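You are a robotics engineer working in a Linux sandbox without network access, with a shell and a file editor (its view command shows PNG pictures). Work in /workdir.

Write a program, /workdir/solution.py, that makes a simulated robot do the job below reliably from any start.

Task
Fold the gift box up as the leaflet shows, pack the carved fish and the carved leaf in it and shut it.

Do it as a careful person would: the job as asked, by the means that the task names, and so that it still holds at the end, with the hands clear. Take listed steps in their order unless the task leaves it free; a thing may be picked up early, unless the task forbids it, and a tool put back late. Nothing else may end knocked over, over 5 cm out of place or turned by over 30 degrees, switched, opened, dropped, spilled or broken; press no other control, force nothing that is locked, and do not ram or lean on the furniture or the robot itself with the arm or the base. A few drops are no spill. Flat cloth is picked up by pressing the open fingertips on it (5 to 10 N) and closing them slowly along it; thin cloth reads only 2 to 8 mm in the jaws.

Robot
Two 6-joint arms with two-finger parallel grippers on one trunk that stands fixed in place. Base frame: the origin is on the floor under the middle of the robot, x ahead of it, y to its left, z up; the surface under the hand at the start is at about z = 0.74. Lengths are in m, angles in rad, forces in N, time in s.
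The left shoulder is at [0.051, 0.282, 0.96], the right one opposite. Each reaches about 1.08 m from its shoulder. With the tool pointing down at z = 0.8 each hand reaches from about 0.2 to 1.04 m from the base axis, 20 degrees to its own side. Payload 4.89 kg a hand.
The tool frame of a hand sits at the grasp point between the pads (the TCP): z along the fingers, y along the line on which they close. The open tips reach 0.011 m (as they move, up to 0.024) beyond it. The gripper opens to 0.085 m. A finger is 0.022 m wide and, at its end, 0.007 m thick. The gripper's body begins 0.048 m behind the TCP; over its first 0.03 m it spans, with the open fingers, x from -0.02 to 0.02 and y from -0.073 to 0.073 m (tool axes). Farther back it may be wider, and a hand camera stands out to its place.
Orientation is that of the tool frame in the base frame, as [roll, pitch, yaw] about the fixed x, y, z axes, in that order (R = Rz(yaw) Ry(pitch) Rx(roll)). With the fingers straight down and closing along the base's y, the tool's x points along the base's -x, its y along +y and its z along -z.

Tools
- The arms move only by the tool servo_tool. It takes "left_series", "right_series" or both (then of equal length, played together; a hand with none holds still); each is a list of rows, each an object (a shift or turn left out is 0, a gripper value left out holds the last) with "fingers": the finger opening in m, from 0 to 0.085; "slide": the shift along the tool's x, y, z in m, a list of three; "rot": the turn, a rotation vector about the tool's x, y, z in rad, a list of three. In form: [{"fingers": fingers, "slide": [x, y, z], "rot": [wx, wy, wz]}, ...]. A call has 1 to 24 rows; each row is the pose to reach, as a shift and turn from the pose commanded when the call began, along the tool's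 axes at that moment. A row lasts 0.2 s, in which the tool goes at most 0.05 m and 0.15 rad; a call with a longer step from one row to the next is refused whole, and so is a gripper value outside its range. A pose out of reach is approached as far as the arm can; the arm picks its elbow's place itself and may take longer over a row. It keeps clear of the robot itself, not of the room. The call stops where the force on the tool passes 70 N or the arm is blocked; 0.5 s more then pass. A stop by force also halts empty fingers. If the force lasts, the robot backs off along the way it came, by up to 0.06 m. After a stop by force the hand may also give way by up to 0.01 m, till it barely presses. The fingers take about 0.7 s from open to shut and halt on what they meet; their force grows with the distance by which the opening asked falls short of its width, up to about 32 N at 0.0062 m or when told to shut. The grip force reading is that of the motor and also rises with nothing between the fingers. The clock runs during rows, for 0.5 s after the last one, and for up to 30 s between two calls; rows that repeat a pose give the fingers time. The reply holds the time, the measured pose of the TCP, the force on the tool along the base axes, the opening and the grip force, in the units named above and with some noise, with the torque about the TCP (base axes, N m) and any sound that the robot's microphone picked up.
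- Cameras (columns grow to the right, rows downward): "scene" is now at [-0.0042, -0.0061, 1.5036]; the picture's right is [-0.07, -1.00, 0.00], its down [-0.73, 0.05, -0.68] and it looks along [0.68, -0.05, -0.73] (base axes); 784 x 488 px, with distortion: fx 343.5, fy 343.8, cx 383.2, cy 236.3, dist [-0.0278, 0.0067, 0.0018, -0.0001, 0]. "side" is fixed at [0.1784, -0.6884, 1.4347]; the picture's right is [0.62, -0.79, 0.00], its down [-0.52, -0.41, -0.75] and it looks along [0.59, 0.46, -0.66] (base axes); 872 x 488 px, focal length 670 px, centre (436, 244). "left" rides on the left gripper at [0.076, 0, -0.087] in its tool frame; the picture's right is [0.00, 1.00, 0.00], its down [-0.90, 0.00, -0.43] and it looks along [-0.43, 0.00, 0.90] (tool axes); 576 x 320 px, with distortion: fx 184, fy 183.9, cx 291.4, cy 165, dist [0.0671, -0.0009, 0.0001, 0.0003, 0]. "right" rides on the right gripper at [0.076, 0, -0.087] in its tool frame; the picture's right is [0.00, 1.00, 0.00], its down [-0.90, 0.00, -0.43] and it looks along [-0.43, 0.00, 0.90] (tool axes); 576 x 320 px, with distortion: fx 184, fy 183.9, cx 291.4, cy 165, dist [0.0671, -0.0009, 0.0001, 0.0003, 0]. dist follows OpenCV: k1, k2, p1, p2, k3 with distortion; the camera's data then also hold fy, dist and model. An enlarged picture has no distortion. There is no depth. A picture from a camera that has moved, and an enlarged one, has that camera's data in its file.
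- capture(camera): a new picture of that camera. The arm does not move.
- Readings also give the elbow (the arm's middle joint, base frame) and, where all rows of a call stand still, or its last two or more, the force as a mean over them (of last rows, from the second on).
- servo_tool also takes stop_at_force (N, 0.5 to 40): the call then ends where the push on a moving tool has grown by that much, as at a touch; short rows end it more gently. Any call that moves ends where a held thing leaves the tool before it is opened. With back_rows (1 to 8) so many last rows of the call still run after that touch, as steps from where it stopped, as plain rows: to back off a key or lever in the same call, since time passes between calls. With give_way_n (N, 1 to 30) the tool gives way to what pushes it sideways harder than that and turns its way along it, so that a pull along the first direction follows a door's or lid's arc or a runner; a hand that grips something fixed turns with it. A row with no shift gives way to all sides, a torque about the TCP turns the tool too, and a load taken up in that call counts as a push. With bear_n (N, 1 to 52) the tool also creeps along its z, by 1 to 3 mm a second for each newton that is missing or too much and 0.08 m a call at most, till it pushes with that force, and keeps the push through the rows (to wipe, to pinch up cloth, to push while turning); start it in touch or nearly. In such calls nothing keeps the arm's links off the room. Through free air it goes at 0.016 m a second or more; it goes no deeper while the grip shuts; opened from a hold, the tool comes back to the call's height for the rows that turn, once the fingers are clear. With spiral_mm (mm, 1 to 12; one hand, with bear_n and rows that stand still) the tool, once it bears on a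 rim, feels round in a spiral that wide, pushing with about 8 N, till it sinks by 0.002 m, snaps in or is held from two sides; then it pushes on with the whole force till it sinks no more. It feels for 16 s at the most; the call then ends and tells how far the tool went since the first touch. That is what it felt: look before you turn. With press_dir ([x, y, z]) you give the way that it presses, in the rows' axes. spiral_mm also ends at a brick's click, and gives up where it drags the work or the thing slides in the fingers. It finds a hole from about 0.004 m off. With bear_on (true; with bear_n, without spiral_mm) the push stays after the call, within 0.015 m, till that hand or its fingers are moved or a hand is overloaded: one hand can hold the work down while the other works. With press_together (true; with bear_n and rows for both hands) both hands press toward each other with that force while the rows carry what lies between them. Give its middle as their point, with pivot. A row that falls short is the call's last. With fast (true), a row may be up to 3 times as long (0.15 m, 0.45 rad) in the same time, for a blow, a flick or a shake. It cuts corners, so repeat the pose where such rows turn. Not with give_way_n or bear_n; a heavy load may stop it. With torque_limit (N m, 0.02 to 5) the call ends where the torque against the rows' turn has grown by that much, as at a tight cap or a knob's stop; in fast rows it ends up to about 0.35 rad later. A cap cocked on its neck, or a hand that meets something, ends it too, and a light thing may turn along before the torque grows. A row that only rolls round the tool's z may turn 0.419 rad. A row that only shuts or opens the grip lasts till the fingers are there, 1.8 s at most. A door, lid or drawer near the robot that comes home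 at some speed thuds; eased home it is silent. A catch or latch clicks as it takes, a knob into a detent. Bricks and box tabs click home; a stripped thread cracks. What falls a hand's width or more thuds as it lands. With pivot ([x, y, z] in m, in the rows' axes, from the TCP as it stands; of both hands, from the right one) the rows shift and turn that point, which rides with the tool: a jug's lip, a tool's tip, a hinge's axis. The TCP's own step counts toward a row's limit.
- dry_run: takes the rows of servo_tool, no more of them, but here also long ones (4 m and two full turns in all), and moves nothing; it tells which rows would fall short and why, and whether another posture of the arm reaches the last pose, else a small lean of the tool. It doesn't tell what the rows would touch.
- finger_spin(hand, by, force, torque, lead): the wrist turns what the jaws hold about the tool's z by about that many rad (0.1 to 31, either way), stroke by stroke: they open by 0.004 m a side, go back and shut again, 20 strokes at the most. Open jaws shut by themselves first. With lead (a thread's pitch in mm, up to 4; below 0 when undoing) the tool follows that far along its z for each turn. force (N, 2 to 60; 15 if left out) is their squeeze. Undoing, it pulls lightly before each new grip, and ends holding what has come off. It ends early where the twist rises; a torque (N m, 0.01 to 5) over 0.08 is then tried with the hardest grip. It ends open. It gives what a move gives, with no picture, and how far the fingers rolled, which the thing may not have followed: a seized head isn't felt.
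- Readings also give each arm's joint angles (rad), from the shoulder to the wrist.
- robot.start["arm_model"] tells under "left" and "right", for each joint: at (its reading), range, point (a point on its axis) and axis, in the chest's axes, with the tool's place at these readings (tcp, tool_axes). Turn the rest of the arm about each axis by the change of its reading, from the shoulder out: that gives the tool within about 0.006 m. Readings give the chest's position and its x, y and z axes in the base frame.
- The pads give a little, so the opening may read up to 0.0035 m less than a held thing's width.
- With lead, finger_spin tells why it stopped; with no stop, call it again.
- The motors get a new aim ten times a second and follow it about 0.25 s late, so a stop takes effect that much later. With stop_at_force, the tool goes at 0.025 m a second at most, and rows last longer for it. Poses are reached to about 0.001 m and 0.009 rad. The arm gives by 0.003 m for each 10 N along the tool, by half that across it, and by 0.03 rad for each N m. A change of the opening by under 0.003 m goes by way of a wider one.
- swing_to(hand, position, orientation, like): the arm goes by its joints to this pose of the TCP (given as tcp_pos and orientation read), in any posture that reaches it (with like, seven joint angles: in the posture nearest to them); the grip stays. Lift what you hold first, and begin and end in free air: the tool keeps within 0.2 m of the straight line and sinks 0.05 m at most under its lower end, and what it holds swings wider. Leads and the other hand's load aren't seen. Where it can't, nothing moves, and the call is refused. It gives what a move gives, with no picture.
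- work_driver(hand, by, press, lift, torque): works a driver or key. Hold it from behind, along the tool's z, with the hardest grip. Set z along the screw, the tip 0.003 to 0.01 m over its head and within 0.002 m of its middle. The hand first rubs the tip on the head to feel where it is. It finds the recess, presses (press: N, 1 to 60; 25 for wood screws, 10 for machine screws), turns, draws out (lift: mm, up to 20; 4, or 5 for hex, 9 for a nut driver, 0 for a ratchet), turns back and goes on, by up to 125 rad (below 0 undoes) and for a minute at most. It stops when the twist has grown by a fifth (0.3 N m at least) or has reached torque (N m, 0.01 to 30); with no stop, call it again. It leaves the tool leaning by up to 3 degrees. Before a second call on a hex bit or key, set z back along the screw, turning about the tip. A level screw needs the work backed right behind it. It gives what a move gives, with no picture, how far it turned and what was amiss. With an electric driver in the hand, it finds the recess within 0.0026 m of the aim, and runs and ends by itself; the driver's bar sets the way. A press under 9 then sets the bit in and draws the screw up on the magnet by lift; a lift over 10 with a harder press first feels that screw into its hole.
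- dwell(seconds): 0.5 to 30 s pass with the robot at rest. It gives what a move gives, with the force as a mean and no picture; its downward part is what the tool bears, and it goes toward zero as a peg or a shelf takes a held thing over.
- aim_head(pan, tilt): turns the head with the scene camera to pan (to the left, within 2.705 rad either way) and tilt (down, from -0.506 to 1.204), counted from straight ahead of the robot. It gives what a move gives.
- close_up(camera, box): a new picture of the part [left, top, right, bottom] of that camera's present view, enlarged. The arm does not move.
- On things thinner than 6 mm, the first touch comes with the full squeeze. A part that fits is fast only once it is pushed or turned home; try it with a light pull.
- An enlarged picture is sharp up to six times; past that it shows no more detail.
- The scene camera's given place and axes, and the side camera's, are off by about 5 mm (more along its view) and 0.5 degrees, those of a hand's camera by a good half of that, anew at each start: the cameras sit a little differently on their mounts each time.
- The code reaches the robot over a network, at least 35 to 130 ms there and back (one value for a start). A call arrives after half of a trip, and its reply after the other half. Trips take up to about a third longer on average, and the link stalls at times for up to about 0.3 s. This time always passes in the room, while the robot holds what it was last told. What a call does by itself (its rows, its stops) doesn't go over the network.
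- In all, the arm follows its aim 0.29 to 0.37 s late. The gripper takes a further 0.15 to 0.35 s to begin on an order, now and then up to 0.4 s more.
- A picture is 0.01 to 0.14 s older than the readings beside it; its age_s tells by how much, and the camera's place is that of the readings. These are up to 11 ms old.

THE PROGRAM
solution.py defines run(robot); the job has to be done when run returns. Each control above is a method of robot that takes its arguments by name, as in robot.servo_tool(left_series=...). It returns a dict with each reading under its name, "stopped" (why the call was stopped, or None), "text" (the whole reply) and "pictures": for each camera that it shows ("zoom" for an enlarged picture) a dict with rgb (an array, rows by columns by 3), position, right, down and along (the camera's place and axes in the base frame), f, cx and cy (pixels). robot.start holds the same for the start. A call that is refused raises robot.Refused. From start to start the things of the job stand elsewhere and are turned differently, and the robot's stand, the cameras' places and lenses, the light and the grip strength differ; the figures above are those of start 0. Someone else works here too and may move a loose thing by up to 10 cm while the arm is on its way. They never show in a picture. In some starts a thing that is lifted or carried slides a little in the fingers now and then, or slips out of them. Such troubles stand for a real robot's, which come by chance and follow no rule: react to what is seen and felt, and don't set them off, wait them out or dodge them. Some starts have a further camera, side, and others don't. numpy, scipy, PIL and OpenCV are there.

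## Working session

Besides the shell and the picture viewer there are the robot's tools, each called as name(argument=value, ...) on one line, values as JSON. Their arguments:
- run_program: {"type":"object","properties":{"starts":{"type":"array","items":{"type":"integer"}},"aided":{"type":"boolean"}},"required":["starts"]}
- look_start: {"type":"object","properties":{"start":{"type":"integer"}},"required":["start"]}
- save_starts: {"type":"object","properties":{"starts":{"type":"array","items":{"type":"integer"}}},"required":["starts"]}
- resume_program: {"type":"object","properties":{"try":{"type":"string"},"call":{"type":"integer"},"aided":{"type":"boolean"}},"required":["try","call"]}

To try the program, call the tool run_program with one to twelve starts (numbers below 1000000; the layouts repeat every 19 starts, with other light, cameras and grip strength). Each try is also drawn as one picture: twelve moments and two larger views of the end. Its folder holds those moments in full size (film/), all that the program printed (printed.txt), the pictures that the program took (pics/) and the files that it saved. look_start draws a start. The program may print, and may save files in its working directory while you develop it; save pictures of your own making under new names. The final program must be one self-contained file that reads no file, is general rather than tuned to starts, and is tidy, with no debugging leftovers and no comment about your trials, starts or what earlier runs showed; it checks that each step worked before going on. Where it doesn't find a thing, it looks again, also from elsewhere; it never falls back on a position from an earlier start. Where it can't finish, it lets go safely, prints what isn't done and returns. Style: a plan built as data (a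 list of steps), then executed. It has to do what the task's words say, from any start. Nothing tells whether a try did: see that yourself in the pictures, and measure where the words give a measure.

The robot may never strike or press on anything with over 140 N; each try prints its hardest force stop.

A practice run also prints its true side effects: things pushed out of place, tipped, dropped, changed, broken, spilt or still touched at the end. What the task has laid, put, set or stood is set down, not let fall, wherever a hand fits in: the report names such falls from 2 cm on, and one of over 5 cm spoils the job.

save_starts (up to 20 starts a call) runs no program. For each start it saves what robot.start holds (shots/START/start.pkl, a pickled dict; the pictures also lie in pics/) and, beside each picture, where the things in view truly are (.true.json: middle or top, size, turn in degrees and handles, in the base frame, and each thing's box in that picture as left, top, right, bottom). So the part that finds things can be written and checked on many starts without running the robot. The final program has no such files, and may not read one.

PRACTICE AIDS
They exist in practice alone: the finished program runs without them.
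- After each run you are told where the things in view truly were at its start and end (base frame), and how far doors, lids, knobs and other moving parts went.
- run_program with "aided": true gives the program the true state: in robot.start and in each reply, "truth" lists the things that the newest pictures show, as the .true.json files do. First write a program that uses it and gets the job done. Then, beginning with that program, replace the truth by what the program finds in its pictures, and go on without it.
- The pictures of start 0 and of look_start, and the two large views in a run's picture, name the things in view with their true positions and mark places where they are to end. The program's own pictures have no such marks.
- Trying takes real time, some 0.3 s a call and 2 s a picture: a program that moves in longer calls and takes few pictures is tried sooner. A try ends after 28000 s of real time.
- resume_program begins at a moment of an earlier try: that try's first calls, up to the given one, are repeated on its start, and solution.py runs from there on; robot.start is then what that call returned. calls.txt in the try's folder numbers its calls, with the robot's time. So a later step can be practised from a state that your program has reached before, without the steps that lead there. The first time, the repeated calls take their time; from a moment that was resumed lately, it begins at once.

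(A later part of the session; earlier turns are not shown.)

run_program(starts=[1008,1009,1010,1011,1012,1014,1018,1019,1025,1026])

```text
start 1008: the program ran to its end; ended at 480 s after 262 calls; force stops 0; side effects: none; picture: runs/038_start1008/film.png
truly, at the start (base frame, m): gift box middle [0.817, -0.163, 0.741], turned -31.0 degrees; carved fish middle [0.633, 0.214, 0.758], turned -175.0 degrees; gift box inside top [0.817, -0.162, 0.743], turned -31.0 degrees; carved leaf middle [0.641, 0.13, 0.758], turned -175.0 degrees; duster middle [0.686, 0.349, 0.758], its own corners [[0.747, 0.411, 0.741], [0.788, 0.293, 0.753], [0.56, 0.288, 0.741], [0.644, 0.456, 0.741]], 34% lying open; gift box left front ear middle [0.676, -0.186, 0.741], turned to -0.0 degrees (shut 90.0, open 0.0); gift box inner wall middle [0.745, -0.284, 0.741], turned to 0.0 degrees (shut 90.0, open 0.0); gift box wall top middle [0.758, -0.262, 0.741], turned to -0.0 degrees (shut 90.0, open 0.0); gift box front wall middle [0.771, -0.24, 0.741], turned to -0.0 degrees (shut 90.0, open 0.0); order board middle [0.636, 0.172, 0.744], turned -175.0 degrees; orange t-shirt middle [0.891, 0.327, 0.783], its own corners (two of the hem, then the upper outer ends) [[0.9, 0.233, 0.744], [0.874, 0.337, 0.742], [1.019, 0.247, 0.752], [0.825, 0.262, 0.741]], the middle of its top edge [0.924, 0.437, 0.744], 12% lying open; gift box left side middle [0.723, -0.107, 0.741], turned to 0.0 degrees (shut 90.0, open 0.0); gift box right front ear middle [0.863, -0.298, 0.741], turned to -0.0 degrees (shut 90.0, open 0.0); gift box left back ear middle [0.768, -0.031, 0.741], turned to 0.0 degrees (shut 90.0, open 0.0); gift box right side middle [0.91, -0.219, 0.741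], turned to 0.0 degrees (shut 90.0, open 0.0); gift box back wall middle [0.862, -0.086, 0.741], turned to -0.0 degrees (shut 90.0, open 0.0)
truly, at the end (base frame, m): gift box middle [0.631, -0.105, 0.741], turned -91.0 degrees; carved fish middle [0.648, 0.181, 0.758], turned -174.0 degrees; gift box inside top [0.633, -0.105, 0.743], turned -91.0 degrees; carved leaf middle [0.641, 0.129, 0.758], turned -175.0 degrees; duster middle [0.686, 0.349, 0.758], its own corners [[0.747, 0.411, 0.741], [0.788, 0.293, 0.753], [0.56, 0.288, 0.741], [0.644, 0.456, 0.741]], 34% lying open; gift box right front ear middle [0.567, -0.162, 0.764], turned to 89.6 degrees (shut 90.0, open 0.0); gift box right side middle [0.63, -0.192, 0.764], turned to 89.1 degrees (shut 90.0, open 0.0); order board middle [0.636, 0.172, 0.744], turned -175.0 degrees; gift box wall top middle [0.568, -0.104, 0.787], turned to 88.2 degrees (shut 90.0, open 0.0); gift box front wall middle [0.564, -0.104, 0.764], turned to 89.4 degrees (shut 90.0, open 0.0); gift box inner wall middle [0.571, -0.104, 0.765], turned to 90.8 degrees (shut 90.0, open 0.0); gift box right back ear middle [0.692, -0.167, 0.764], turned to 92.6 degrees (shut 90.0, open 0.0); gift box right lid wing middle [0.779, -0.201, 0.814], turned to 43.3 degrees (shut 90.0, open 0.0)
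truly, parts that move: gift box left front ear turns from 90 (shut) to 0 (open) degrees: -0 at the start, -78.8 to 158.1 on the way, 89.6 at the end; gift box inner wall turns from 90 (shut) to 0 (open) degrees: 0 at the start, 0 to 109.8 on the way, 90.8 at the end; gift box wall top turns from 90 (shut) to 0 (open) degrees: -0 at the start, -0 to 118 on the way, 88.2 at the end; gift box front wall turns from 90 (shut) to 0 (open) degrees: -0 at the start, -0 to 90.6 on the way, 89.4 at the end; gift box left side turns from 90 (shut) to 0 (open) degrees: 0 at the start, -0.1 to 161.4 on the way, 89.1 at the end; gift box right front ear turns from 90 (shut) to 0 (open) degrees: -0 at the start, -78.8 to 158.5 on the way, 89.6 at the end; gift box left back ear turns from 90 (shut) to 0 (open) degrees: 0 at the start, -78.9 to 172 on the way, 91.9 at the end; gift box right side turns from 90 (shut) to 0 (open) degrees: 0 at the start, -0.1 to 161.1 on the way, 89.1 at the end
Could not pack the fish: the fish is not in the jaws.
Could not pack the fish: the fish is not in the jaws.
Could not pack the fish: the fish is not in the jaws.
Could not pack the fish: the fish is not in the jaws.
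Could not pack the fish: the fish is not in the jaws.
Could not pack the fish: the fish is not in the jaws.
Could not pack the fish: the fish is not in the jaws.
Could not pack the fish: the fish is not in the jaws.
Not done: pack the fish; pack the leaf; hold the tray; lower the lid; tuck the wings in; tuck the flap in and shut the lid.

start 1009: the program ran to its end; ended at 423 s after 203 calls; force stops 0; side effects: none; picture: runs/038_start1009/film.png
truly, at the start (base frame, m): gift box middle [0.726, -0.179, 0.741], turned -98.0 degrees; carved fish middle [0.675, 0.096, 0.758], turned -63.0 degrees; gift box inside top [0.728, -0.179, 0.743], turned -98.0 degrees; carved leaf middle [0.749, 0.135, 0.758], turned -63.0 degrees; gift box right front ear middle [0.62, -0.274, 0.741], turned to -0.0 degrees (shut 90.0, open 0.0); gift box right side middle [0.711, -0.287, 0.741], turned to 0.0 degrees (shut 90.0, open 0.0); gift box front wall middle [0.638, -0.167, 0.741], turned to -0.0 degrees (shut 90.0, open 0.0); gift box wall top middle [0.612, -0.163, 0.741], turned to -0.0 degrees (shut 90.0, open 0.0); gift box inner wall middle [0.587, -0.16, 0.741], turned to 0.0 degrees (shut 90.0, open 0.0); gift box right back ear middle [0.799, -0.299, 0.741], turned to 0.0 degrees (shut 90.0, open 0.0); order board middle [0.712, 0.115, 0.744], turned -63.0 degrees; gift box back wall middle [0.815, -0.192, 0.741], turned to -0.0 degrees (shut 90.0, open 0.0); duster middle [0.686, 0.349, 0.758], its own corners [[0.747, 0.411, 0.741], [0.788, 0.293, 0.753], [0.56, 0.288, 0.741], [0.644, 0.456, 0.741]], 34% lying open; gift box left front ear middle [0.651, -0.058, 0.741], turned to -0.0 degrees (shut 90.0, open 0.0); gift box left side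 middle [0.742, -0.071, 0.741], turned to 0.0 degrees (shut 90.0, open 0.0); gift box right lid wing middle [0.887, -0.302, 0.741], turned to 0.0 degrees (shut 90.0, open 0.0)
truly, at the end (base frame, m): gift box middle [0.63, -0.179, 0.741], turned -91.0 degrees; carved fish middle [0.639, -0.216, 0.752], turned -29.0 degrees; gift box inside top [0.632, -0.179, 0.743], turned -91.0 degrees; carved leaf middle [0.629, -0.139, 0.752], turned -29.0 degrees; gift box right front ear middle [0.566, -0.236, 0.764], turned to 89.6 degrees (shut 90.0, open 0.0); gift box right lid wing middle [0.63, -0.262, 0.77], turned to 87.4 degrees (shut 90.0, open 0.0); gift box right side middle [0.629, -0.266, 0.764], turned to 89.1 degrees (shut 90.0, open 0.0); duster middle [0.686, 0.349, 0.758], its own corners [[0.747, 0.411, 0.741], [0.788, 0.293, 0.753], [0.56, 0.288, 0.741], [0.644, 0.456, 0.741]], 34% lying open; gift box wall top middle [0.567, -0.178, 0.787], turned to 89.6 degrees (shut 90.0, open 0.0); gift box front wall middle [0.564, -0.178, 0.764], turned to 89.3 degrees (shut 90.0, open 0.0); gift box lid flap middle [0.574, -0.178, 0.768], turned to 90.8 degrees (shut 90.0, open 0.0); gift box inner wall middle [0.571, -0.178, 0.764], turned to 89.5 degrees (shut 90.0, open 0.0); gift box lid middle [0.635, -0.179, 0.786], turned to 89.5 degrees (shut 90.0, open 0.0); gift box right back ear middle [0.691, -0.242, 0.764], turned to 92.2 degrees (shut 90.0, open 0.0); gift box left front ear middle [0.568, -0.119, 0.764], turned to 89.6 degrees (shut 90.0, open 0.0); gift box back wall middle [0.697, -0.18, 0.764], turned to 90.6 degrees (shut 90.0, open 0.0)
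truly, parts that move: gift box right front ear turns from 90 (shut) to 0 (open) degrees: -0 at the start, -78.9 to 158 on the way, 89.6 at the end; gift box right side turns from 90 (shut) to 0 (open) degrees: 0 at the start, 0 to 161.3 on the way, 89.1 at the end; gift box front wall turns from 90 (shut) to 0 (open) degrees: -0 at the start, -0 to 90.6 on the way, 89.3 at the end; gift box wall top turns from 90 (shut) to 0 (open) degrees: -0 at the start, -0 to 118.3 on the way, 89.6 at the end; gift box inner wall turns from 90 (shut) to 0 (open) degrees: 0 at the start, 0 to 108.9 on the way, 89.5 at the end; gift box right back ear turns from 90 (shut) to 0 (open) degrees: 0 at the start, -78.8 to 172 on the way, 92.2 at the end; gift box back wall turns from 90 (shut) to 0 (open) degrees: -0 at the start, -1.1 to 90.7 on the way, 90.6 at the end; gift box left front ear turns from 90 (shut) to 0 (open) degrees: -0 at the start, -78.9 to 158.4 on the way, 89.6 at the end
The box is folded, packed and shut.

start 1010: the program ran to its end; ended at 399 s after 203 calls; force stops 0; side effects: none; picture: runs/038_start1010/film.png
truly, at the start (base frame, m): gift box middle [0.626, -0.177, 0.741], turned -105.0 degrees; carved fish middle [0.669, 0.13, 0.758], turned 151.0 degrees; gift box inside top [0.628, -0.177, 0.743], turned -105.0 degrees; carved leaf middle [0.63, 0.056, 0.758], turned 151.0 degrees; duster middle [0.636, 0.349, 0.758], its own corners [[0.697, 0.412, 0.741], [0.738, 0.293, 0.753], [0.51, 0.288, 0.741], [0.594, 0.456, 0.741]], 34% lying open; order board middle [0.649, 0.093, 0.744], turned 151.0 degrees; orange t-shirt middle [0.841, 0.327, 0.783], its own corners (two of the hem, then the upper outer ends) [[0.85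, 0.233, 0.744], [0.824, 0.337, 0.742], [0.969, 0.247, 0.752], [0.775, 0.263, 0.741]], the middle of its top edge [0.874, 0.437, 0.744], 12% lying open; gift box right side middle [0.599, -0.282, 0.741], turned to 0.0 degrees (shut 90.0, open 0.0); gift box right front ear middle [0.51, -0.259, 0.741], turned to -0.0 degrees (shut 90.0, open 0.0); gift box right back ear middle [0.685, -0.304, 0.741], turned to 0.0 degrees (shut 90.0, open 0.0); gift box left front ear middle [0.565, -0.048, 0.741], turned to -0.0 degrees (shut 90.0, open 0.0); gift box left side middle [0.654, -0.071, 0.741], turned to 0.0 degrees (shut 90.0, open 0.0); gift box front wall middle [0.54, -0.154, 0.741], turned to -0.0 degrees (shut 90.0, open 0.0); gift box right lid wing middle [0.772, -0.316, 0.741], turned to 0.0 degrees (shut 90.0, open 0.0); gift box wall top middle [0.515, -0.148, 0.741], turned to -0.0 degrees (shut 90.0, open 0.0); gift box back wall middle [0.713, -0.199, 0.741], turned to -0.0 degrees (shut 90.0, open 0.0)
truly, at the end (base frame, m): gift box middle [0.577, -0.216, 0.741], turned -91.0 degrees; carved fish middle [0.577, -0.25, 0.752], turned 150.0 degrees; gift box inside top [0.579, -0.216, 0.743], turned -91.0 degrees; carved leaf middle [0.584, -0.176, 0.752], turned 151.0 degrees; gift box right lid wing middle [0.576, -0.298, 0.771], turned to 87.4 degrees (shut 90.0, open 0.0); gift box right front ear middle [0.512, -0.272, 0.765], turned to 89.6 degrees (shut 90.0, open 0.0); gift box right side middle [0.575, -0.303, 0.764], turned to 89.0 degrees (shut 90.0, open 0.0); gift box wall top middle [0.513, -0.214, 0.787], turned to 83.5 degrees (shut 90.0, open 0.0); duster middle [0.636, 0.349, 0.758], its own corners [[0.697, 0.412, 0.741], [0.738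, 0.293, 0.753], [0.51, 0.288, 0.741], [0.594, 0.456, 0.741]], 34% lying open; gift box lid flap middle [0.52, -0.214, 0.77], turned to 91.6 degrees (shut 90.0, open 0.0); gift box lid middle [0.581, -0.216, 0.787], turned to 88.5 degrees (shut 90.0, open 0.0); gift box front wall middle [0.51, -0.214, 0.764], turned to 89.4 degrees (shut 90.0, open 0.0); gift box inner wall middle [0.517, -0.214, 0.765], turned to 95.6 degrees (shut 90.0, open 0.0); gift box right back ear middle [0.638, -0.279, 0.764], turned to 91.4 degrees (shut 90.0, open 0.0); gift box back wall middle [0.643, -0.217, 0.764], turned to 90.6 degrees (shut 90.0, open 0.0); gift box left front ear middle [0.515, -0.156, 0.765], turned to 89.6 degrees (shut 90.0, open 0.0)
truly, parts that move: gift box right side turns from 90 (shut) to 0 (open) degrees: 0 at the start, 0 to 161.4 on the way, 89 at the end; gift box right front ear turns from 90 (shut) to 0 (open) degrees: -0 at the start, -78.8 to 157.8 on the way, 89.6 at the end; gift box right back ear turns from 90 (shut) to 0 (open) degrees: 0 at the start, -78.9 to 172 on the way, 91.4 at the end; gift box left front ear turns from 90 (shut) to 0 (open) degrees: -0 at the start, -78.8 to 158.6 on the way, 89.6 at the end; gift box left side turns from 90 (shut) to 0 (open) degrees: 0 at the start, 0 to 161.3 on the way, 89 at the end; gift box front wall turns from 90 (shut) to 0 (open) degrees: -0 at the start, -0 to 90.6 on the way, 89.4 at the end; gift box right lid wing turns from 90 (shut) to 0 (open) degrees: 0 at the start, -0.5 to 96.4 on the way, 87.4 at the end; gift box wall top turns from 90 (shut) to 0 (open) degrees: -0 at the start, -0 to 116.8 on the way, 83.5 at the end
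The box is folded, packed and shut.

start 1011: the program ran to its end; ended at 396 s after 205 calls; force stops 0; side effects: none; picture: runs/038_start1011/film.png
truly, at the start (base frame, m): gift box middle [0.632, -0.169, 0.741], turned -125.0 degrees; carved fish middle [0.748, 0.141, 0.758], turned -138.0 degrees; gift box inside top [0.633, -0.17, 0.743], turned -125.0 degrees; carved leaf middle [0.805, 0.079, 0.758], turned -138.0 degrees; gift box right back ear middle [0.642, -0.309, 0.741], turned to 0.0 degrees (shut 90.0, open 0.0); gift box right lid wing middle [0.719, -0.351, 0.741], turned to 0.0 degrees (shut 90.0, open 0.0); gift box back wall middle [0.705, -0.22, 0.741], turned to -0.0 degrees (shut 90.0, open 0.0); gift box lid middle [0.774, -0.268, 0.741], turned to -0.0 degrees (shut 90.0, open 0.0); gift box right side middle [0.569, -0.259, 0.741], turned to 0.0 degrees (shut 90.0, open 0.0); gift box lid flap middle [0.839, -0.314, 0.741], turned to 0.0 degrees (shut 90.0, open 0.0); gift box left lid wing middle [0.832, -0.189, 0.741], turned to 0.0 degrees (shut 90.0, open 0.0); duster middle [0.586, 0.349, 0.758], its own corners [[0.647, 0.412, 0.741], [0.688, 0.293, 0.753], [0.46, 0.288, 0.741], [0.544, 0.456, 0.741]], 34% lying open; gift box left back ear middle [0.767, -0.131, 0.741], turned to 0.0 degrees (shut 90.0, open 0.0); gift box right front ear middle [0.494, -0.206, 0.741], turned to -0.0 degrees (shut 90.0, open 0.0); gift box front wall middle [0.558, -0.118, 0.741], turned to -0.0 degrees (shut 90.0, open 0.0); gift box left side middle [0.694, -0.08, 0.741], turned to 0.0 degrees (shut 90.0, open 0.0)
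truly, at the end (base frame, m): gift box middle [0.533, -0.147, 0.741], turned -90.0 degrees; carved fish middle [0.528, -0.183, 0.752], turned 149.0 degrees; gift box inside top [0.535, -0.147, 0.743], turned -90.0 degrees; carved leaf middle [0.533, -0.108, 0.752], turned 151.0 degrees; duster middle [0.586, 0.349, 0.758], its own corners [[0.647, 0.412, 0.741], [0.688, 0.293, 0.753], [0.46, 0.288, 0.741], [0.544, 0.456, 0.741]], 34% lying open; gift box right lid wing middle [0.535, -0.229, 0.77], turned to 87.4 degrees (shut 90.0, open 0.0); gift box right side middle [0.533, -0.233, 0.764], turned to 89.1 degrees (shut 90.0, open 0.0); gift box right front ear middle [0.47, -0.204, 0.764], turned to 89.6 degrees (shut 90.0, open 0.0); gift box right back ear middle [0.596, -0.209, 0.764], turned to 90.7 degrees (shut 90.0, open 0.0); gift box wall top middle [0.47, -0.146, 0.787], turned to 83.7 degrees (shut 90.0, open 0.0); gift box lid middle [0.538, -0.147, 0.786], turned to 89.6 degrees (shut 90.0, open 0.0); gift box lid flap middle [0.477, -0.146, 0.768], turned to 90.7 degrees (shut 90.0, open 0.0); gift box inner wall middle [0.474, -0.146, 0.765], turned to 95.3 degrees (shut 90.0, open 0.0); gift box front wall middle [0.467, -0.146, 0.764], turned to 89.4 degrees (shut 90.0, open 0.0); gift box back wall middle [0.6, -0.147, 0.764], turned to 90.6 degrees (shut 90.0, open 0.0); orange t-shirt middle [0.791, 0.327, 0.783], its own corners (two of the hem, then the upper outer ends) [[0.8, 0.233, 0.744], [0.774, 0.337, 0.742], [0.919, 0.247, 0.752], [0.725, 0.263, 0.741]], the middle of its top edge [0.824, 0.437, 0.744], 12% lying open
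truly, parts that move: gift box right back ear turns from 90 (shut) to 0 (open) degrees: 0 at the start, -78.8 to 172 on the way, 90.7 at the end; gift box right lid wing turns from 90 (shut) to 0 (open) degrees: 0 at the start, 0 to 95.4 on the way, 87.4 at the end; gift box back wall turns from 90 (shut) to 0 (open) degrees: -0 at the start, -1.2 to 90.6 on the way, 90.6 at the end; gift box lid turns from 90 (shut) to 0 (open) degrees: -0 at the start, -0.2 to 89.6 on the way, 89.6 at the end; gift box right side turns from 90 (shut) to 0 (open) degrees: 0 at the start, 0 to 161.6 on the way, 89.1 at the end; gift box lid flap turns from 90 (shut) to 0 (open) degrees: 0 at the start, 0 to 117 on the way, 90.7 at the end; gift box left lid wing turns from 90 (shut) to 0 (open) degrees: 0 at the start, 0 to 102.1 on the way, 87.4 at the end; gift box left back ear turns from 90 (shut) to 0 (open) degrees: 0 at the start, -78.9 to 172 on the way, 91 at the end
The box is folded, packed and shut.

start 1012: the program ran to its end; ended at 422 s after 205 calls; force stops 0; side effects: none; picture: runs/038_start1012/film.png
truly, at the start (base frame, m): gift box middle [0.697, -0.148, 0.741], turned -113.0 degrees; carved fish middle [0.797, 0.194, 0.758], turned -149.0 degrees; gift box inside top [0.698, -0.149, 0.743], turned -113.0 degrees; carved leaf middle [0.842, 0.123, 0.758], turned -149.0 degrees; gift box right front ear middle [0.569, -0.212, 0.741], turned to -0.0 degrees (shut 90.0, open 0.0); gift box right side middle [0.654, -0.249, 0.741], turned to 0.0 degrees (shut 90.0, open 0.0); gift box front wall middle [0.614, -0.113, 0.741], turned to -0.0 degrees (shut 90.0, open 0.0); gift box wall top middle [0.591, -0.103, 0.741], turned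 to -0.0 degrees (shut 90.0, open 0.0); gift box inner wall middle [0.567, -0.093, 0.741], turned to 0.0 degrees (shut 90.0, open 0.0); gift box right back ear middle [0.735, -0.283, 0.741], turned to 0.0 degrees (shut 90.0, open 0.0); gift box back wall middle [0.779, -0.183, 0.741], turned to -0.0 degrees (shut 90.0, open 0.0); gift box left front ear middle [0.655, -0.012, 0.741], turned to -0.0 degrees (shut 90.0, open 0.0); gift box left side middle [0.739, -0.048, 0.741], turned to 0.0 degrees (shut 90.0, open 0.0); duster middle [0.686, 0.399, 0.758], its own corners [[0.747, 0.461, 0.741], [0.788, 0.343, 0.753], [0.56, 0.338, 0.741], [0.644, 0.506, 0.741]], 34% lying open; gift box right lid wing middle [0.82, -0.308, 0.741], turned to 0.0 degrees (shut 90.0, open 0.0); gift box lid middle [0.856, -0.216, 0.741], turned to -0.0 degrees (shut 90.0, open 0.0)
truly, at the end (base frame, m): gift box middle [0.632, -0.106, 0.741], turned -91.0 degrees; carved fish middle [0.63, -0.143, 0.752], turned 149.0 degrees; gift box inside top [0.634, -0.106, 0.743], turned -91.0 degrees; carved leaf middle [0.634, -0.069, 0.752], turned 149.0 degrees; duster middle [0.686, 0.399, 0.758], its own corners [[0.747, 0.461, 0.741], [0.788, 0.343, 0.753], [0.56, 0.338, 0.741], [0.644, 0.506, 0.741]], 34% lying open; gift box right front ear middle [0.567, -0.163, 0.764], turned to 89.6 degrees (shut 90.0, open 0.0); gift box right lid wing middle [0.631, -0.189, 0.77], turned to 87.4 degrees (shut 90.0, open 0.0); gift box right side middle [0.63, -0.193, 0.764], turned to 89.1 degrees (shut 90.0, open 0.0); gift box wall top middle [0.568, -0.104, 0.787], turned to 88.8 degrees (shut 90.0, open 0.0); gift box lid flap middle [0.575, -0.104, 0.769], turned to 91.2 degrees (shut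 90.0, open 0.0); gift box front wall middle [0.565, -0.104, 0.764], turned to 89.3 degrees (shut 90.0, open 0.0); gift box inner wall middle [0.572, -0.104, 0.765], turned to 90.3 degrees (shut 90.0, open 0.0); gift box right back ear middle [0.693, -0.169, 0.764], turned to 91.5 degrees (shut 90.0, open 0.0); gift box lid middle [0.636, -0.106, 0.787], turned to 89.0 degrees (shut 90.0, open 0.0)
truly, parts that move: gift box right front ear turns from 90 (shut) to 0 (open) degrees: -0 at the start, -78.9 to 159.4 on the way, 89.6 at the end; gift box right side turns from 90 (shut) to 0 (open) degrees: 0 at the start, 0 to 161.4 on the way, 89.1 at the end; gift box front wall turns from 90 (shut) to 0 (open) degrees: -0 at the start, -0 to 90.6 on the way, 89.3 at the end; gift box wall top turns from 90 (shut) to 0 (open) degrees: -0 at the start, -0 to 114.9 on the way, 88.8 at the end; gift box inner wall turns from 90 (shut) to 0 (open) degrees: 0 at the start, 0 to 106.2 on the way, 90.3 at the end; gift box right back ear turns from 90 (shut) to 0 (open) degrees: 0 at the start, -78.9 to 172 on the way, 91.5 at the end; gift box back wall turns from 90 (shut) to 0 (open) degrees: -0 at the start, -1.1 to 90.6 on the way, 90.6 at the end; gift box left front ear turns from 90 (shut) to 0 (open) degrees: -0 at the start, -78.9 to 157.7 on the way, 89.6 at the end
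The box is folded, packed and shut.

start 1014: the program ran to its end; ended at 403 s after 206 calls; force stops 0; side effects: none; picture: runs/038_start1014/film.png
truly, at the start (base frame, m): gift box middle [0.58, -0.107, 0.741], turned -78.0 degrees; carved fish middle [0.581, 0.277, 0.758], turned 93.0 degrees; gift box inside top [0.582, -0.107, 0.743], turned -78.0 degrees; carved leaf middle [0.497, 0.271, 0.758], turned 93.0 degrees; gift box right side middle [0.603, -0.214, 0.741], turned to 0.0 degrees (shut 90.0, open 0.0); gift box right front ear middle [0.513, -0.233, 0.741], turned to -0.0 degrees (shut 90.0, open 0.0); gift box front wall middle [0.493, -0.126, 0.741], turned to -0.0 degrees (shut 90.0, open 0.0); gift box wall top middle [0.467, -0.131, 0.741], turned to -0.0 degrees (shut 90.0, open 0.0); gift box right back ear middle [0.689, -0.196, 0.741], turned to 0.0 degrees (shut 90.0, open 0.0); gift box back wall middle [0.668, -0.089, 0.741], turned to -0.0 degrees (shut 90.0, open 0.0); gift box inner wall middle [0.443, -0.136, 0.741], turned to -0.0 degrees (shut 90.0, open 0.0); duster middle [0.586, 0.449, 0.758], its own corners [[0.647, 0.512, 0.741], [0.688, 0.393, 0.753], [0.46, 0.388, 0.741], [0.544, 0.556, 0.741]], 34% lying open; order board middle [0.539, 0.275, 0.744], turned 93.0 degrees; gift box left side middle [0.558, -0.001, 0.741], turned to 0.0 degrees (shut 90.0, open 0.0); gift box left front ear middle [0.468, -0.02, 0.741], turned to -0.0 degrees (shut 90.0, open 0.0); gift box right lid wing middle [0.773, -0.168, 0.741], turned to 0.0 degrees (shut 90.0, open 0.0)
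truly, at the end (base frame, m): gift box middle [0.533, -0.028, 0.741], turned -90.0 degrees; carved fish middle [0.531, -0.063, 0.752], turned 152.0 degrees; gift box inside top [0.534, -0.028, 0.743], turned -90.0 degrees; carved leaf middle [0.532, 0.01, 0.752], turned 152.0 degrees; duster middle [0.586, 0.449, 0.758], its own corners [[0.647, 0.512, 0.741], [0.688, 0.393, 0.753], [0.46, 0.388, 0.741], [0.544, 0.556, 0.741]], 34% lying open; order board middle [0.539, 0.275, 0.744], turned 93.0 degrees; orange t-shirt middle [0.791, 0.427, 0.783], its own corners (two of the hem, then the upper outer ends) [[0.8, 0.333, 0.744], [0.774, 0.437, 0.742], [0.919, 0.347, 0.752], [0.725, 0.363, 0.741]], the middle of its top edge [0.824, 0.537, 0.744], 12% lying open; gift box right lid wing middle [0.535, -0.111, 0.77], turned to 87.4 degrees (shut 90.0, open 0.0); gift box right side middle [0.533, -0.115, 0.764], turned to 89.0 degrees (shut 90.0, open 0.0); gift box right front ear middle [0.47, -0.086, 0.765], turned to 89.6 degrees (shut 90.0, open 0.0); gift box right back ear middle [0.595, -0.089, 0.764], turned to 92.2 degrees (shut 90.0, open 0.0); gift box left side middle [0.532, 0.059, 0.764], turned to 89.0 degrees (shut 90.0, open 0.0); gift box left lid wing middle [0.534, 0.055, 0.77], turned to 87.4 degrees (shut 90.0, open 0.0); gift box wall top middle [0.469, -0.028, 0.787], turned to 84.2 degrees (shut 90.0, open 0.0)
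truly, parts that move: gift box right side turns from 90 (shut) to 0 (open) degrees: 0 at the start, 0 to 161.4 on the way, 89 at the end; gift box right front ear turns from 90 (shut) to 0 (open) degrees: -0 at the start, -78.9 to 161.2 on the way, 89.6 at the end; gift box front wall turns from 90 (shut) to 0 (open) degrees: -0 at the start, -0 to 90.6 on the way, 89.4 at the end; gift box wall top turns from 90 (shut) to 0 (open) degrees: -0 at the start, -0 to 117.6 on the way, 84.2 at the end; gift box right back ear turns from 90 (shut) to 0 (open) degrees: 0 at the start, -78.8 to 172 on the way, 92.2 at the end; gift box back wall turns from 90 (shut) to 0 (open) degrees: -0 at the start, -1.1 to 90.6 on the way, 90.5 at the end; gift box inner wall turns from 90 (shut) to 0 (open) degrees: -0 at the start, -0 to 108.1 on the way, 94.9 at the end; gift box left side turns from 90 (shut) to 0 (open) degrees: 0 at the start, 0 to 161.6 on the way, 89 at the end
The box is folded, packed and shut.

start 1018: the program ran to its end; ended at 418 s after 207 calls; force stops 0; side effects: none; picture: runs/038_start1018/film.png
truly, at the start (base frame, m): gift box middle [0.675, -0.217, 0.741], turned -87.0 degrees; carved fish middle [0.656, 0.084, 0.758], turned -175.0 degrees; gift box inside top [0.677, -0.217, 0.743], turned -87.0 degrees; carved leaf middle [0.665, 0.0, 0.758], turned -175.0 degrees; gift box right front ear middle [0.588, -0.33, 0.741], turned to -0.0 degrees (shut 90.0, open 0.0); order board middle [0.66, 0.042, 0.744], turned -175.0 degrees; gift box right side middle [0.68, -0.326, 0.741], turned to 0.0 degrees (shut 90.0, open 0.0); duster middle [0.636, 0.299, 0.758], its own corners [[0.697, 0.361, 0.741], [0.738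, 0.243, 0.753], [0.51, 0.238, 0.741], [0.594, 0.406, 0.741]], 34% lying open; gift box front wall middle [0.586, -0.221, 0.741], turned to -0.0 degrees (shut 90.0, open 0.0); gift box wall top middle [0.56, -0.222, 0.741], turned to -0.0 degrees (shut 90.0, open 0.0); gift box inner wall middle [0.534, -0.223, 0.741], turned to 0.0 degrees (shut 90.0, open 0.0); orange t-shirt middle [0.841, 0.277, 0.783], its own corners (two of the hem, then the upper outer ends) [[0.85, 0.183, 0.744], [0.824, 0.287, 0.742], [0.969, 0.197, 0.752], [0.775, 0.212, 0.741]], the middle of its top edge [0.874, 0.387, 0.744], 12% lying open; gift box right back ear middle [0.769, -0.321, 0.741], turned to 0.0 degrees (shut 90.0, open 0.0); gift box back wall middle [0.764, -0.213, 0.741], turned to -0.0 degrees (shut 90.0, open 0.0); gift box left side middle [0.67, -0.108, 0.741], turned to 0.0 degrees (shut 90.0, open 0.0); gift box left front ear middle [0.578, -0.112, 0.741], turned to -0.0 degrees (shut 90.0, open 0.0)
truly, at the end (base frame, m): gift box middle [0.581, -0.238, 0.741], turned -90.0 degrees; carved fish middle [0.58, -0.273, 0.752], turned 152.0 degrees; gift box inside top [0.583, -0.238, 0.743], turned -90.0 degrees; carved leaf middle [0.584, -0.201, 0.752], turned 152.0 degrees; gift box right front ear middle [0.518, -0.296, 0.765], turned to 89.6 degrees (shut 90.0, open 0.0); gift box right lid wing middle [0.583, -0.32, 0.77], turned to 87.4 degrees (shut 90.0, open 0.0); gift box right side middle [0.581, -0.325, 0.764], turned to 89.0 degrees (shut 90.0, open 0.0); gift box wall top middle [0.518, -0.238, 0.787], turned to 85.8 degrees (shut 90.0, open 0.0); gift box lid flap middle [0.525, -0.238, 0.769], turned to 91.1 degrees (shut 90.0, open 0.0); gift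 box front wall middle [0.514, -0.238, 0.764], turned to 89.3 degrees (shut 90.0, open 0.0); gift box inner wall middle [0.522, -0.238, 0.765], turned to 93.2 degrees (shut 90.0, open 0.0); gift box lid middle [0.586, -0.238, 0.787], turned to 89.2 degrees (shut 90.0, open 0.0); gift box right back ear middle [0.643, -0.299, 0.764], turned to 92.6 degrees (shut 90.0, open 0.0); duster middle [0.636, 0.299, 0.758], its own corners [[0.697, 0.361, 0.741], [0.738, 0.243, 0.753], [0.51, 0.238, 0.741], [0.594, 0.406, 0.741]], 34% lying open; gift box left front ear middle [0.518, -0.179, 0.765], turned to 89.6 degrees (shut 90.0, open 0.0); gift box back wall middle [0.648, -0.238, 0.764], turned to 90.6 degrees (shut 90.0, open 0.0)
truly, parts that move: gift box right front ear turns from 90 (shut) to 0 (open) degrees: -0 at the start, -78.9 to 157.4 on the way, 89.6 at the end; gift box right side turns from 90 (shut) to 0 (open) degrees: 0 at the start, -0.1 to 161.2 on the way, 89 at the end; gift box front wall turns from 90 (shut) to 0 (open) degrees: -0 at the start, -0 to 90.6 on the way, 89.3 at the end; gift box wall top turns from 90 (shut) to 0 (open) degrees: -0 at the start, -0 to 116.7 on the way, 85.8 at the end; gift box inner wall turns from 90 (shut) to 0 (open) degrees: 0 at the start, 0 to 107.6 on the way, 93.2 at the end; gift box right back ear turns from 90 (shut) to 0 (open) degrees: 0 at the start, -78.9 to 172 on the way, 92.6 at the end; gift box back wall turns from 90 (shut) to 0 (open) degrees: -0 at the start, -1.1 to 90.6 on the way, 90.6 at the end; gift box left side turns from 90 (shut) to 0 (open) degrees: 0 at the start, -0.1 to 161.2 on the way, 89 at the end
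The box is folded, packed and shut.

start 1019: the program ran to its end; ended at 313 s after 145 calls; force stops 0; side effects: none; picture: runs/038_start1019/film.png
truly, at the start (base frame, m): gift box middle [0.692, -0.074, 0.741], turned 140.0 degrees; carved fish middle [0.708, 0.321, 0.758], turned 111.0 degrees; gift box inside top [0.691, -0.075, 0.743], turned 140.0 degrees; carved leaf middle [0.63, 0.289, 0.758], turned 111.0 degrees; gift box back wall middle [0.635, -0.142, 0.741], turned to -0.0 degrees (shut 90.0, open 0.0); gift box lid middle [0.58, -0.206, 0.741], turned to -0.0 degrees (shut 90.0, open 0.0); gift box right back ear middle [0.552, -0.071, 0.741], turned to 0.0 degrees (shut 90.0, open 0.0); gift box right lid wing middle [0.503, -0.144, 0.741], turned to 0.0 degrees (shut 90.0, open 0.0); gift box lid flap middle [0.529, -0.267, 0.741], turned to 0.0 degrees (shut 90.0, open 0.0); gift box left lid wing middle [0.654, -0.272, 0.741], turned to 0.0 degrees (shut 90.0, open 0.0); gift box left back ear middle [0.718, -0.212, 0.741], turned to 0.0 degrees (shut 90.0, open 0.0); gift box right side middle [0.609, -0.003, 0.741], turned to 0.0 degrees (shut 90.0, open 0.0); gift box left side middle [0.776, -0.144, 0.741], turned to -0.0 degrees (shut 90.0, open 0.0); duster middle [0.686, 0.499, 0.758], its own corners [[0.747, 0.562, 0.741], [0.788, 0.443, 0.753], [0.56, 0.438, 0.741], [0.644, 0.606, 0.741]], 34% lying open; gift box front wall middle [0.75, -0.005, 0.741], turned to -0.0 degrees (shut 90.0, open 0.0); gift box right front ear middle [0.668, 0.067, 0.741], turned to -0.0 degrees (shut 90.0, open 0.0)
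truly, at the end (base frame, m): gift box middle [0.635, -0.019, 0.741], turned -90.0 degrees; carved fish middle [0.708, 0.321, 0.758], turned 111.0 degrees; gift box inside top [0.636, -0.019, 0.743], turned -90.0 degrees; carved leaf middle [0.63, 0.289, 0.758], turned 111.0 degrees; duster middle [0.686, 0.499, 0.758], its own corners [[0.747, 0.562, 0.741], [0.788, 0.443, 0.753], [0.56, 0.438, 0.741], [0.644, 0.606, 0.741]], 34% lying open; order board middle [0.668, 0.305, 0.744], turned 111.0 degrees; gift box right side middle [0.635, -0.106, 0.764], turned to 88.2 degrees (shut 90.0, open 0.0); gift box right front ear middle [0.571, -0.078, 0.765], turned to 89.6 degrees (shut 90.0, open 0.0)
truly, parts that move: gift box back wall turns from 90 (shut) to 0 (open) degrees: -0 at the start, -0.3 to 0.3 on the way, 0 at the end; gift box lid turns from 90 (shut) to 0 (open) degrees: -0 at the start, -0.1 to 0.2 on the way, -0 at the end; gift box right back ear turns from 90 (shut) to 0 (open) degrees: 0 at the start, -78.9 to 172 on the way, 92.2 at the end; gift box right lid wing turns from 90 (shut) to 0 (open) degrees: 0 at the start, 0 to 0.1 on the way, 0.1 at the end; gift box lid flap turns from 90 (shut) to 0 (open) degrees: 0 at the start, 0 to 0 on the way, -0 at the end; gift box left lid wing turns from 90 (shut) to 0 (open) degrees: 0 at the start, 0 to 0.1 on the way, 0 at the end; gift box left back ear turns from 90 (shut) to 0 (open) degrees: 0 at the start, -78.9 to 172 on the way, 91.3 at the end; gift box right side turns from 90 (shut) to 0 (open) degrees: 0 at the start, 0 to 161.3 on the way, 88.2 at the end
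Could not roll the front wall over and lock its tabs: the tabs did not click into their slots.
Could not raise the front wall: the front wall is not felt.
Could not raise the front wall: the front wall is not felt.
Could not raise the front wall: the front wall is not felt.
Not done: raise the front wall; roll the front wall over and lock its tabs; raise the back wall; fold the lid's flap in; fold the lid's wings in; pack the fish; pack the leaf; hold the tray; lower the lid; tuck the wings in; tuck the flap in and shut the lid.

start 1025: the program ran to its end; ended at 421 s after 213 calls; force stops 0; side effects: none; picture: runs/038_start1025/film.png
truly, at the start (base frame, m): gift box middle [0.725, 0.018, 0.741], turned -83.0 degrees; carved fish middle [0.627, 0.278, 0.758], turned -104.0 degrees; gift box inside top [0.726, 0.018, 0.743], turned -83.0 degrees; carved leaf middle [0.709, 0.258, 0.758], turned -104.0 degrees; gift box right front ear middle [0.647, -0.102, 0.741], turned to -0.0 degrees (shut 90.0, open 0.0); duster middle [0.686, 0.499, 0.758], its own corners [[0.747, 0.562, 0.741], [0.788, 0.443, 0.753], [0.56, 0.438, 0.741], [0.644, 0.606, 0.741]], 34% lying open; order board middle [0.668, 0.267, 0.744], turned -104.0 degrees; gift box right side middle [0.738, -0.091, 0.741], turned to 0.0 degrees (shut 90.0, open 0.0); gift box inner wall middle [0.585, 0.0, 0.741], turned to 0.0 degrees (shut 90.0, open 0.0); gift box wall top middle [0.61, 0.003, 0.741], turned to -0.0 degrees (shut 90.0, open 0.0); gift box front wall middle [0.636, 0.006, 0.741], turned to -0.0 degrees (shut 90.0, open 0.0); orange t-shirt middle [0.891, 0.477, 0.783], its own corners (two of the hem, then the upper outer ends) [[0.9, 0.383, 0.744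], [0.874, 0.487, 0.742], [1.019, 0.397, 0.752], [0.825, 0.413, 0.741]], the middle of its top edge [0.924, 0.587, 0.744], 12% lying open; gift box right back ear middle [0.826, -0.079, 0.741], turned to 0.0 degrees (shut 90.0, open 0.0); gift box left side middle [0.711, 0.126, 0.741], turned to 0.0 degrees (shut 90.0, open 0.0); gift box left front ear middle [0.62, 0.114, 0.741], turned to -0.0 degrees (shut 90.0, open 0.0); gift box back wall middle [0.813, 0.029, 0.741], turned to -0.0 degrees (shut 90.0, open 0.0)
truly, at the end (base frame, m): gift box middle [0.624, -0.028, 0.741], turned -91.0 degrees; carved fish middle [0.628, -0.065, 0.752], turned -31.0 degrees; gift box inside top [0.626, -0.028, 0.743], turned -91.0 degrees; carved leaf middle [0.625, 0.012, 0.752], turned -31.0 degrees; duster middle [0.686, 0.499, 0.758], its own corners [[0.747, 0.562, 0.741], [0.788, 0.443, 0.753], [0.56, 0.438, 0.741], [0.644, 0.606, 0.741]], 34% lying open; order board middle [0.668, 0.267, 0.744], turned -104.0 degrees; gift box right side middle [0.622, -0.114, 0.764], turned to 89.0 degrees (shut 90.0, open 0.0); gift box right lid wing middle [0.624, -0.11, 0.77], turned to 87.4 degrees (shut 90.0, open 0.0); gift box right front ear middle [0.56, -0.084, 0.764], turned to 89.6 degrees (shut 90.0, open 0.0)
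truly, parts that move: gift box right front ear turns from 90 (shut) to 0 (open) degrees: -0 at the start, -78.8 to 157.2 on the way, 89.6 at the end; gift box right side turns from 90 (shut) to 0 (open) degrees: 0 at the start, 0 to 161.4 on the way, 89 at the end; gift box inner wall turns from 90 (shut) to 0 (open) degrees: 0 at the start, 0 to 105.7 on the way, 93.3 at the end; gift box wall top turns from 90 (shut) to 0 (open) degrees: -0 at the start, -0 to 116.9 on the way, 85.8 at the end; gift box front wall turns from 90 (shut) to 0 (open) degrees: -0 at the start, -0 to 90.7 on the way, 89.3 at the end; gift box right back ear turns from 90 (shut) to 0 (open) degrees: 0 at the start, -78.9 to 172 on the way, 90 at the end; gift box left side turns from 90 (shut) to 0 (open) degrees: 0 at the start, -0.1 to 161.4 on the way, 89 at the end; gift box left front ear turns from 90 (shut) to 0 (open) degrees: -0 at the start, -78.8 to 157.8 on the way, 89.6 at the end
The box is folded, packed and shut.

start 1026: the program ran to its end; ended at 419 s after 215 calls; force stops 0; side effects: none; picture: runs/038_start1026/film.png
truly, at the start (base frame, m): gift box middle [0.763, -0.146, 0.741], turned 99.0 degrees; carved fish middle [0.705, 0.243, 0.758], turned -173.0 degrees; gift box inside top [0.761, -0.147, 0.743], turned 99.0 degrees; carved leaf middle [0.717, 0.16, 0.758], turned -173.0 degrees; gift box lid flap middle [0.513, -0.185, 0.741], turned to 0.0 degrees (shut 90.0, open 0.0); gift box lid middle [0.592, -0.173, 0.741], turned to -0.0 degrees (shut 90.0, open 0.0); order board middle [0.71, 0.201, 0.744], turned -173.0 degrees; gift box left lid wing middle [0.604, -0.271, 0.741], turned to 0.0 degrees (shut 90.0, open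 0.0); gift box right lid wing middle [0.574, -0.076, 0.741], turned to 0.0 degrees (shut 90.0, open 0.0); gift box back wall middle [0.675, -0.16, 0.741], turned to -0.0 degrees (shut 90.0, open 0.0); gift box left back ear middle [0.692, -0.268, 0.741], turned to 0.0 degrees (shut 90.0, open 0.0); gift box right back ear middle [0.659, -0.052, 0.741], turned to 0.0 degrees (shut 90.0, open 0.0); duster middle [0.636, 0.449, 0.758], its own corners [[0.697, 0.511, 0.741], [0.738, 0.393, 0.753], [0.51, 0.388, 0.741], [0.594, 0.556, 0.741]], 34% lying open; gift box left side middle [0.78, -0.254, 0.741], turned to 0.0 degrees (shut 90.0, open 0.0); gift box right side middle [0.746, -0.038, 0.741], turned to 0.0 degrees (shut 90.0, open 0.0); orange t-shirt middle [0.841, 0.427, 0.783], its own corners (two of the hem, then the upper outer ends) [[0.85, 0.333, 0.744], [0.824, 0.437, 0.742], [0.969, 0.347, 0.752], [0.775, 0.362, 0.741]], the middle of its top edge [0.874, 0.537, 0.744], 12% lying open
truly, at the end (base frame, m): gift box middle [0.583, -0.086, 0.741], turned -90.0 degrees; carved fish middle [0.582, -0.122, 0.752], turned 151.0 degrees; gift box inside top [0.585, -0.086, 0.743], turned -90.0 degrees; carved leaf middle [0.586, -0.05, 0.752], turned 151.0 degrees; duster middle [0.636, 0.449, 0.758], its own corners [[0.697, 0.511, 0.741], [0.738, 0.393, 0.753], [0.51, 0.388, 0.741], [0.594, 0.556, 0.741]], 34% lying open; gift box right lid wing middle [0.586, -0.168, 0.77], turned to 87.4 degrees (shut 90.0, open 0.0); gift box right side middle [0.584, -0.173, 0.764], turned to 89.0 degrees (shut 90.0, open 0.0); gift box right front ear middle [0.52, -0.144, 0.765], turned to 89.6 degrees (shut 90.0, open 0.0); gift box wall top middle [0.52, -0.086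, 0.787], turned to 86.5 degrees (shut 90.0, open 0.0); gift box right back ear middle [0.646, -0.147, 0.764], turned to 92.6 degrees (shut 90.0, open 0.0); gift box lid flap middle [0.527, -0.086, 0.769], turned to 91.2 degrees (shut 90.0, open 0.0); gift box front wall middle [0.516, -0.086, 0.764], turned to 89.3 degrees (shut 90.0, open 0.0); gift box inner wall middle [0.524, -0.086, 0.765], turned to 92.5 degrees (shut 90.0, open 0.0); gift box lid middle [0.588, -0.086, 0.787], turned to 89.0 degrees (shut 90.0, open 0.0); order board middle [0.71, 0.201, 0.744], turned -173.0 degrees; orange t-shirt middle [0.841, 0.427, 0.783], its own corners (two of the hem, then the upper outer ends) [[0.85, 0.333, 0.744], [0.824, 0.437, 0.742], [0.969, 0.347, 0.752], [0.775, 0.362, 0.741]], the middle of its top edge [0.874, 0.537, 0.744], 12% lying open
truly, parts that move: gift box lid flap turns from 90 (shut) to 0 (open) degrees: 0 at the start, 0 to 114 on the way, 91.2 at the end; gift box lid turns from 90 (shut) to 0 (open) degrees: -0 at the start, -0.3 to 89 on the way, 89 at the end; gift box left lid wing turns from 90 (shut) to 0 (open) degrees: 0 at the start, 0 to 106.6 on the way, 87.4 at the end; gift box right lid wing turns from 90 (shut) to 0 (open) degrees: 0 at the start, -0.2 to 97.1 on the way, 87.4 at the end; gift box back wall turns from 90 (shut) to 0 (open) degrees: -0 at the start, -1.1 to 90.6 on the way, 90.6 at the end; gift box left back ear turns from 90 (shut) to 0 (open) degrees: 0 at the start, -78.9 to 172 on the way, 91 at the end; gift box right back ear turns from 90 (shut) to 0 (open) degrees: 0 at the start, -78.8 to 172.1 on the way, 92.6 at the end; gift box left side turns from 90 (shut) to 0 (open) degrees: 0 at the start, 0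 to 161.5 on the way, 89 at the end
The box is folded, packed and shut.
```

```bash
cd /workdir && cp -r src bak/src_038; cp solution.py bak/final_038.py; ./S 038
```

```text
17:52:25
## runs/038_start1008
      8 Could not pack the fish: the fish is not in the jaws.
      1 Not done: pack the fish; pack the leaf; hold the tray; lower the lid; tuck the wings in; tuck the flap in and shut the lid.
## runs/038_start1009
      1 The box is folded, packed and shut.
## runs/038_start1010
      1 The box is folded, packed and shut.
## runs/038_start1011
      1 The box is folded, packed and shut.
## runs/038_start1012
      1 The box is folded, packed and shut.
## runs/038_start1014
      1 The box is folded, packed and shut.
## runs/038_start1018
      1 The box is folded, packed and shut.
## runs/038_start1019
      1 Could not roll the front wall over and lock its tabs: the tabs did not click into their slots.
      3 Could not raise the front wall: the front wall is not felt.
      1 Not done: raise the front wall; roll the front wall over and lock its tabs; raise the back wall; fold the lid's flap in; fold the lid's wings in; pack the fish; pack the 
## runs/038_start1025
      1 The box is folded, packed and shut.
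## runs/038_start1026
      1 The box is folded, packed and shut.
```

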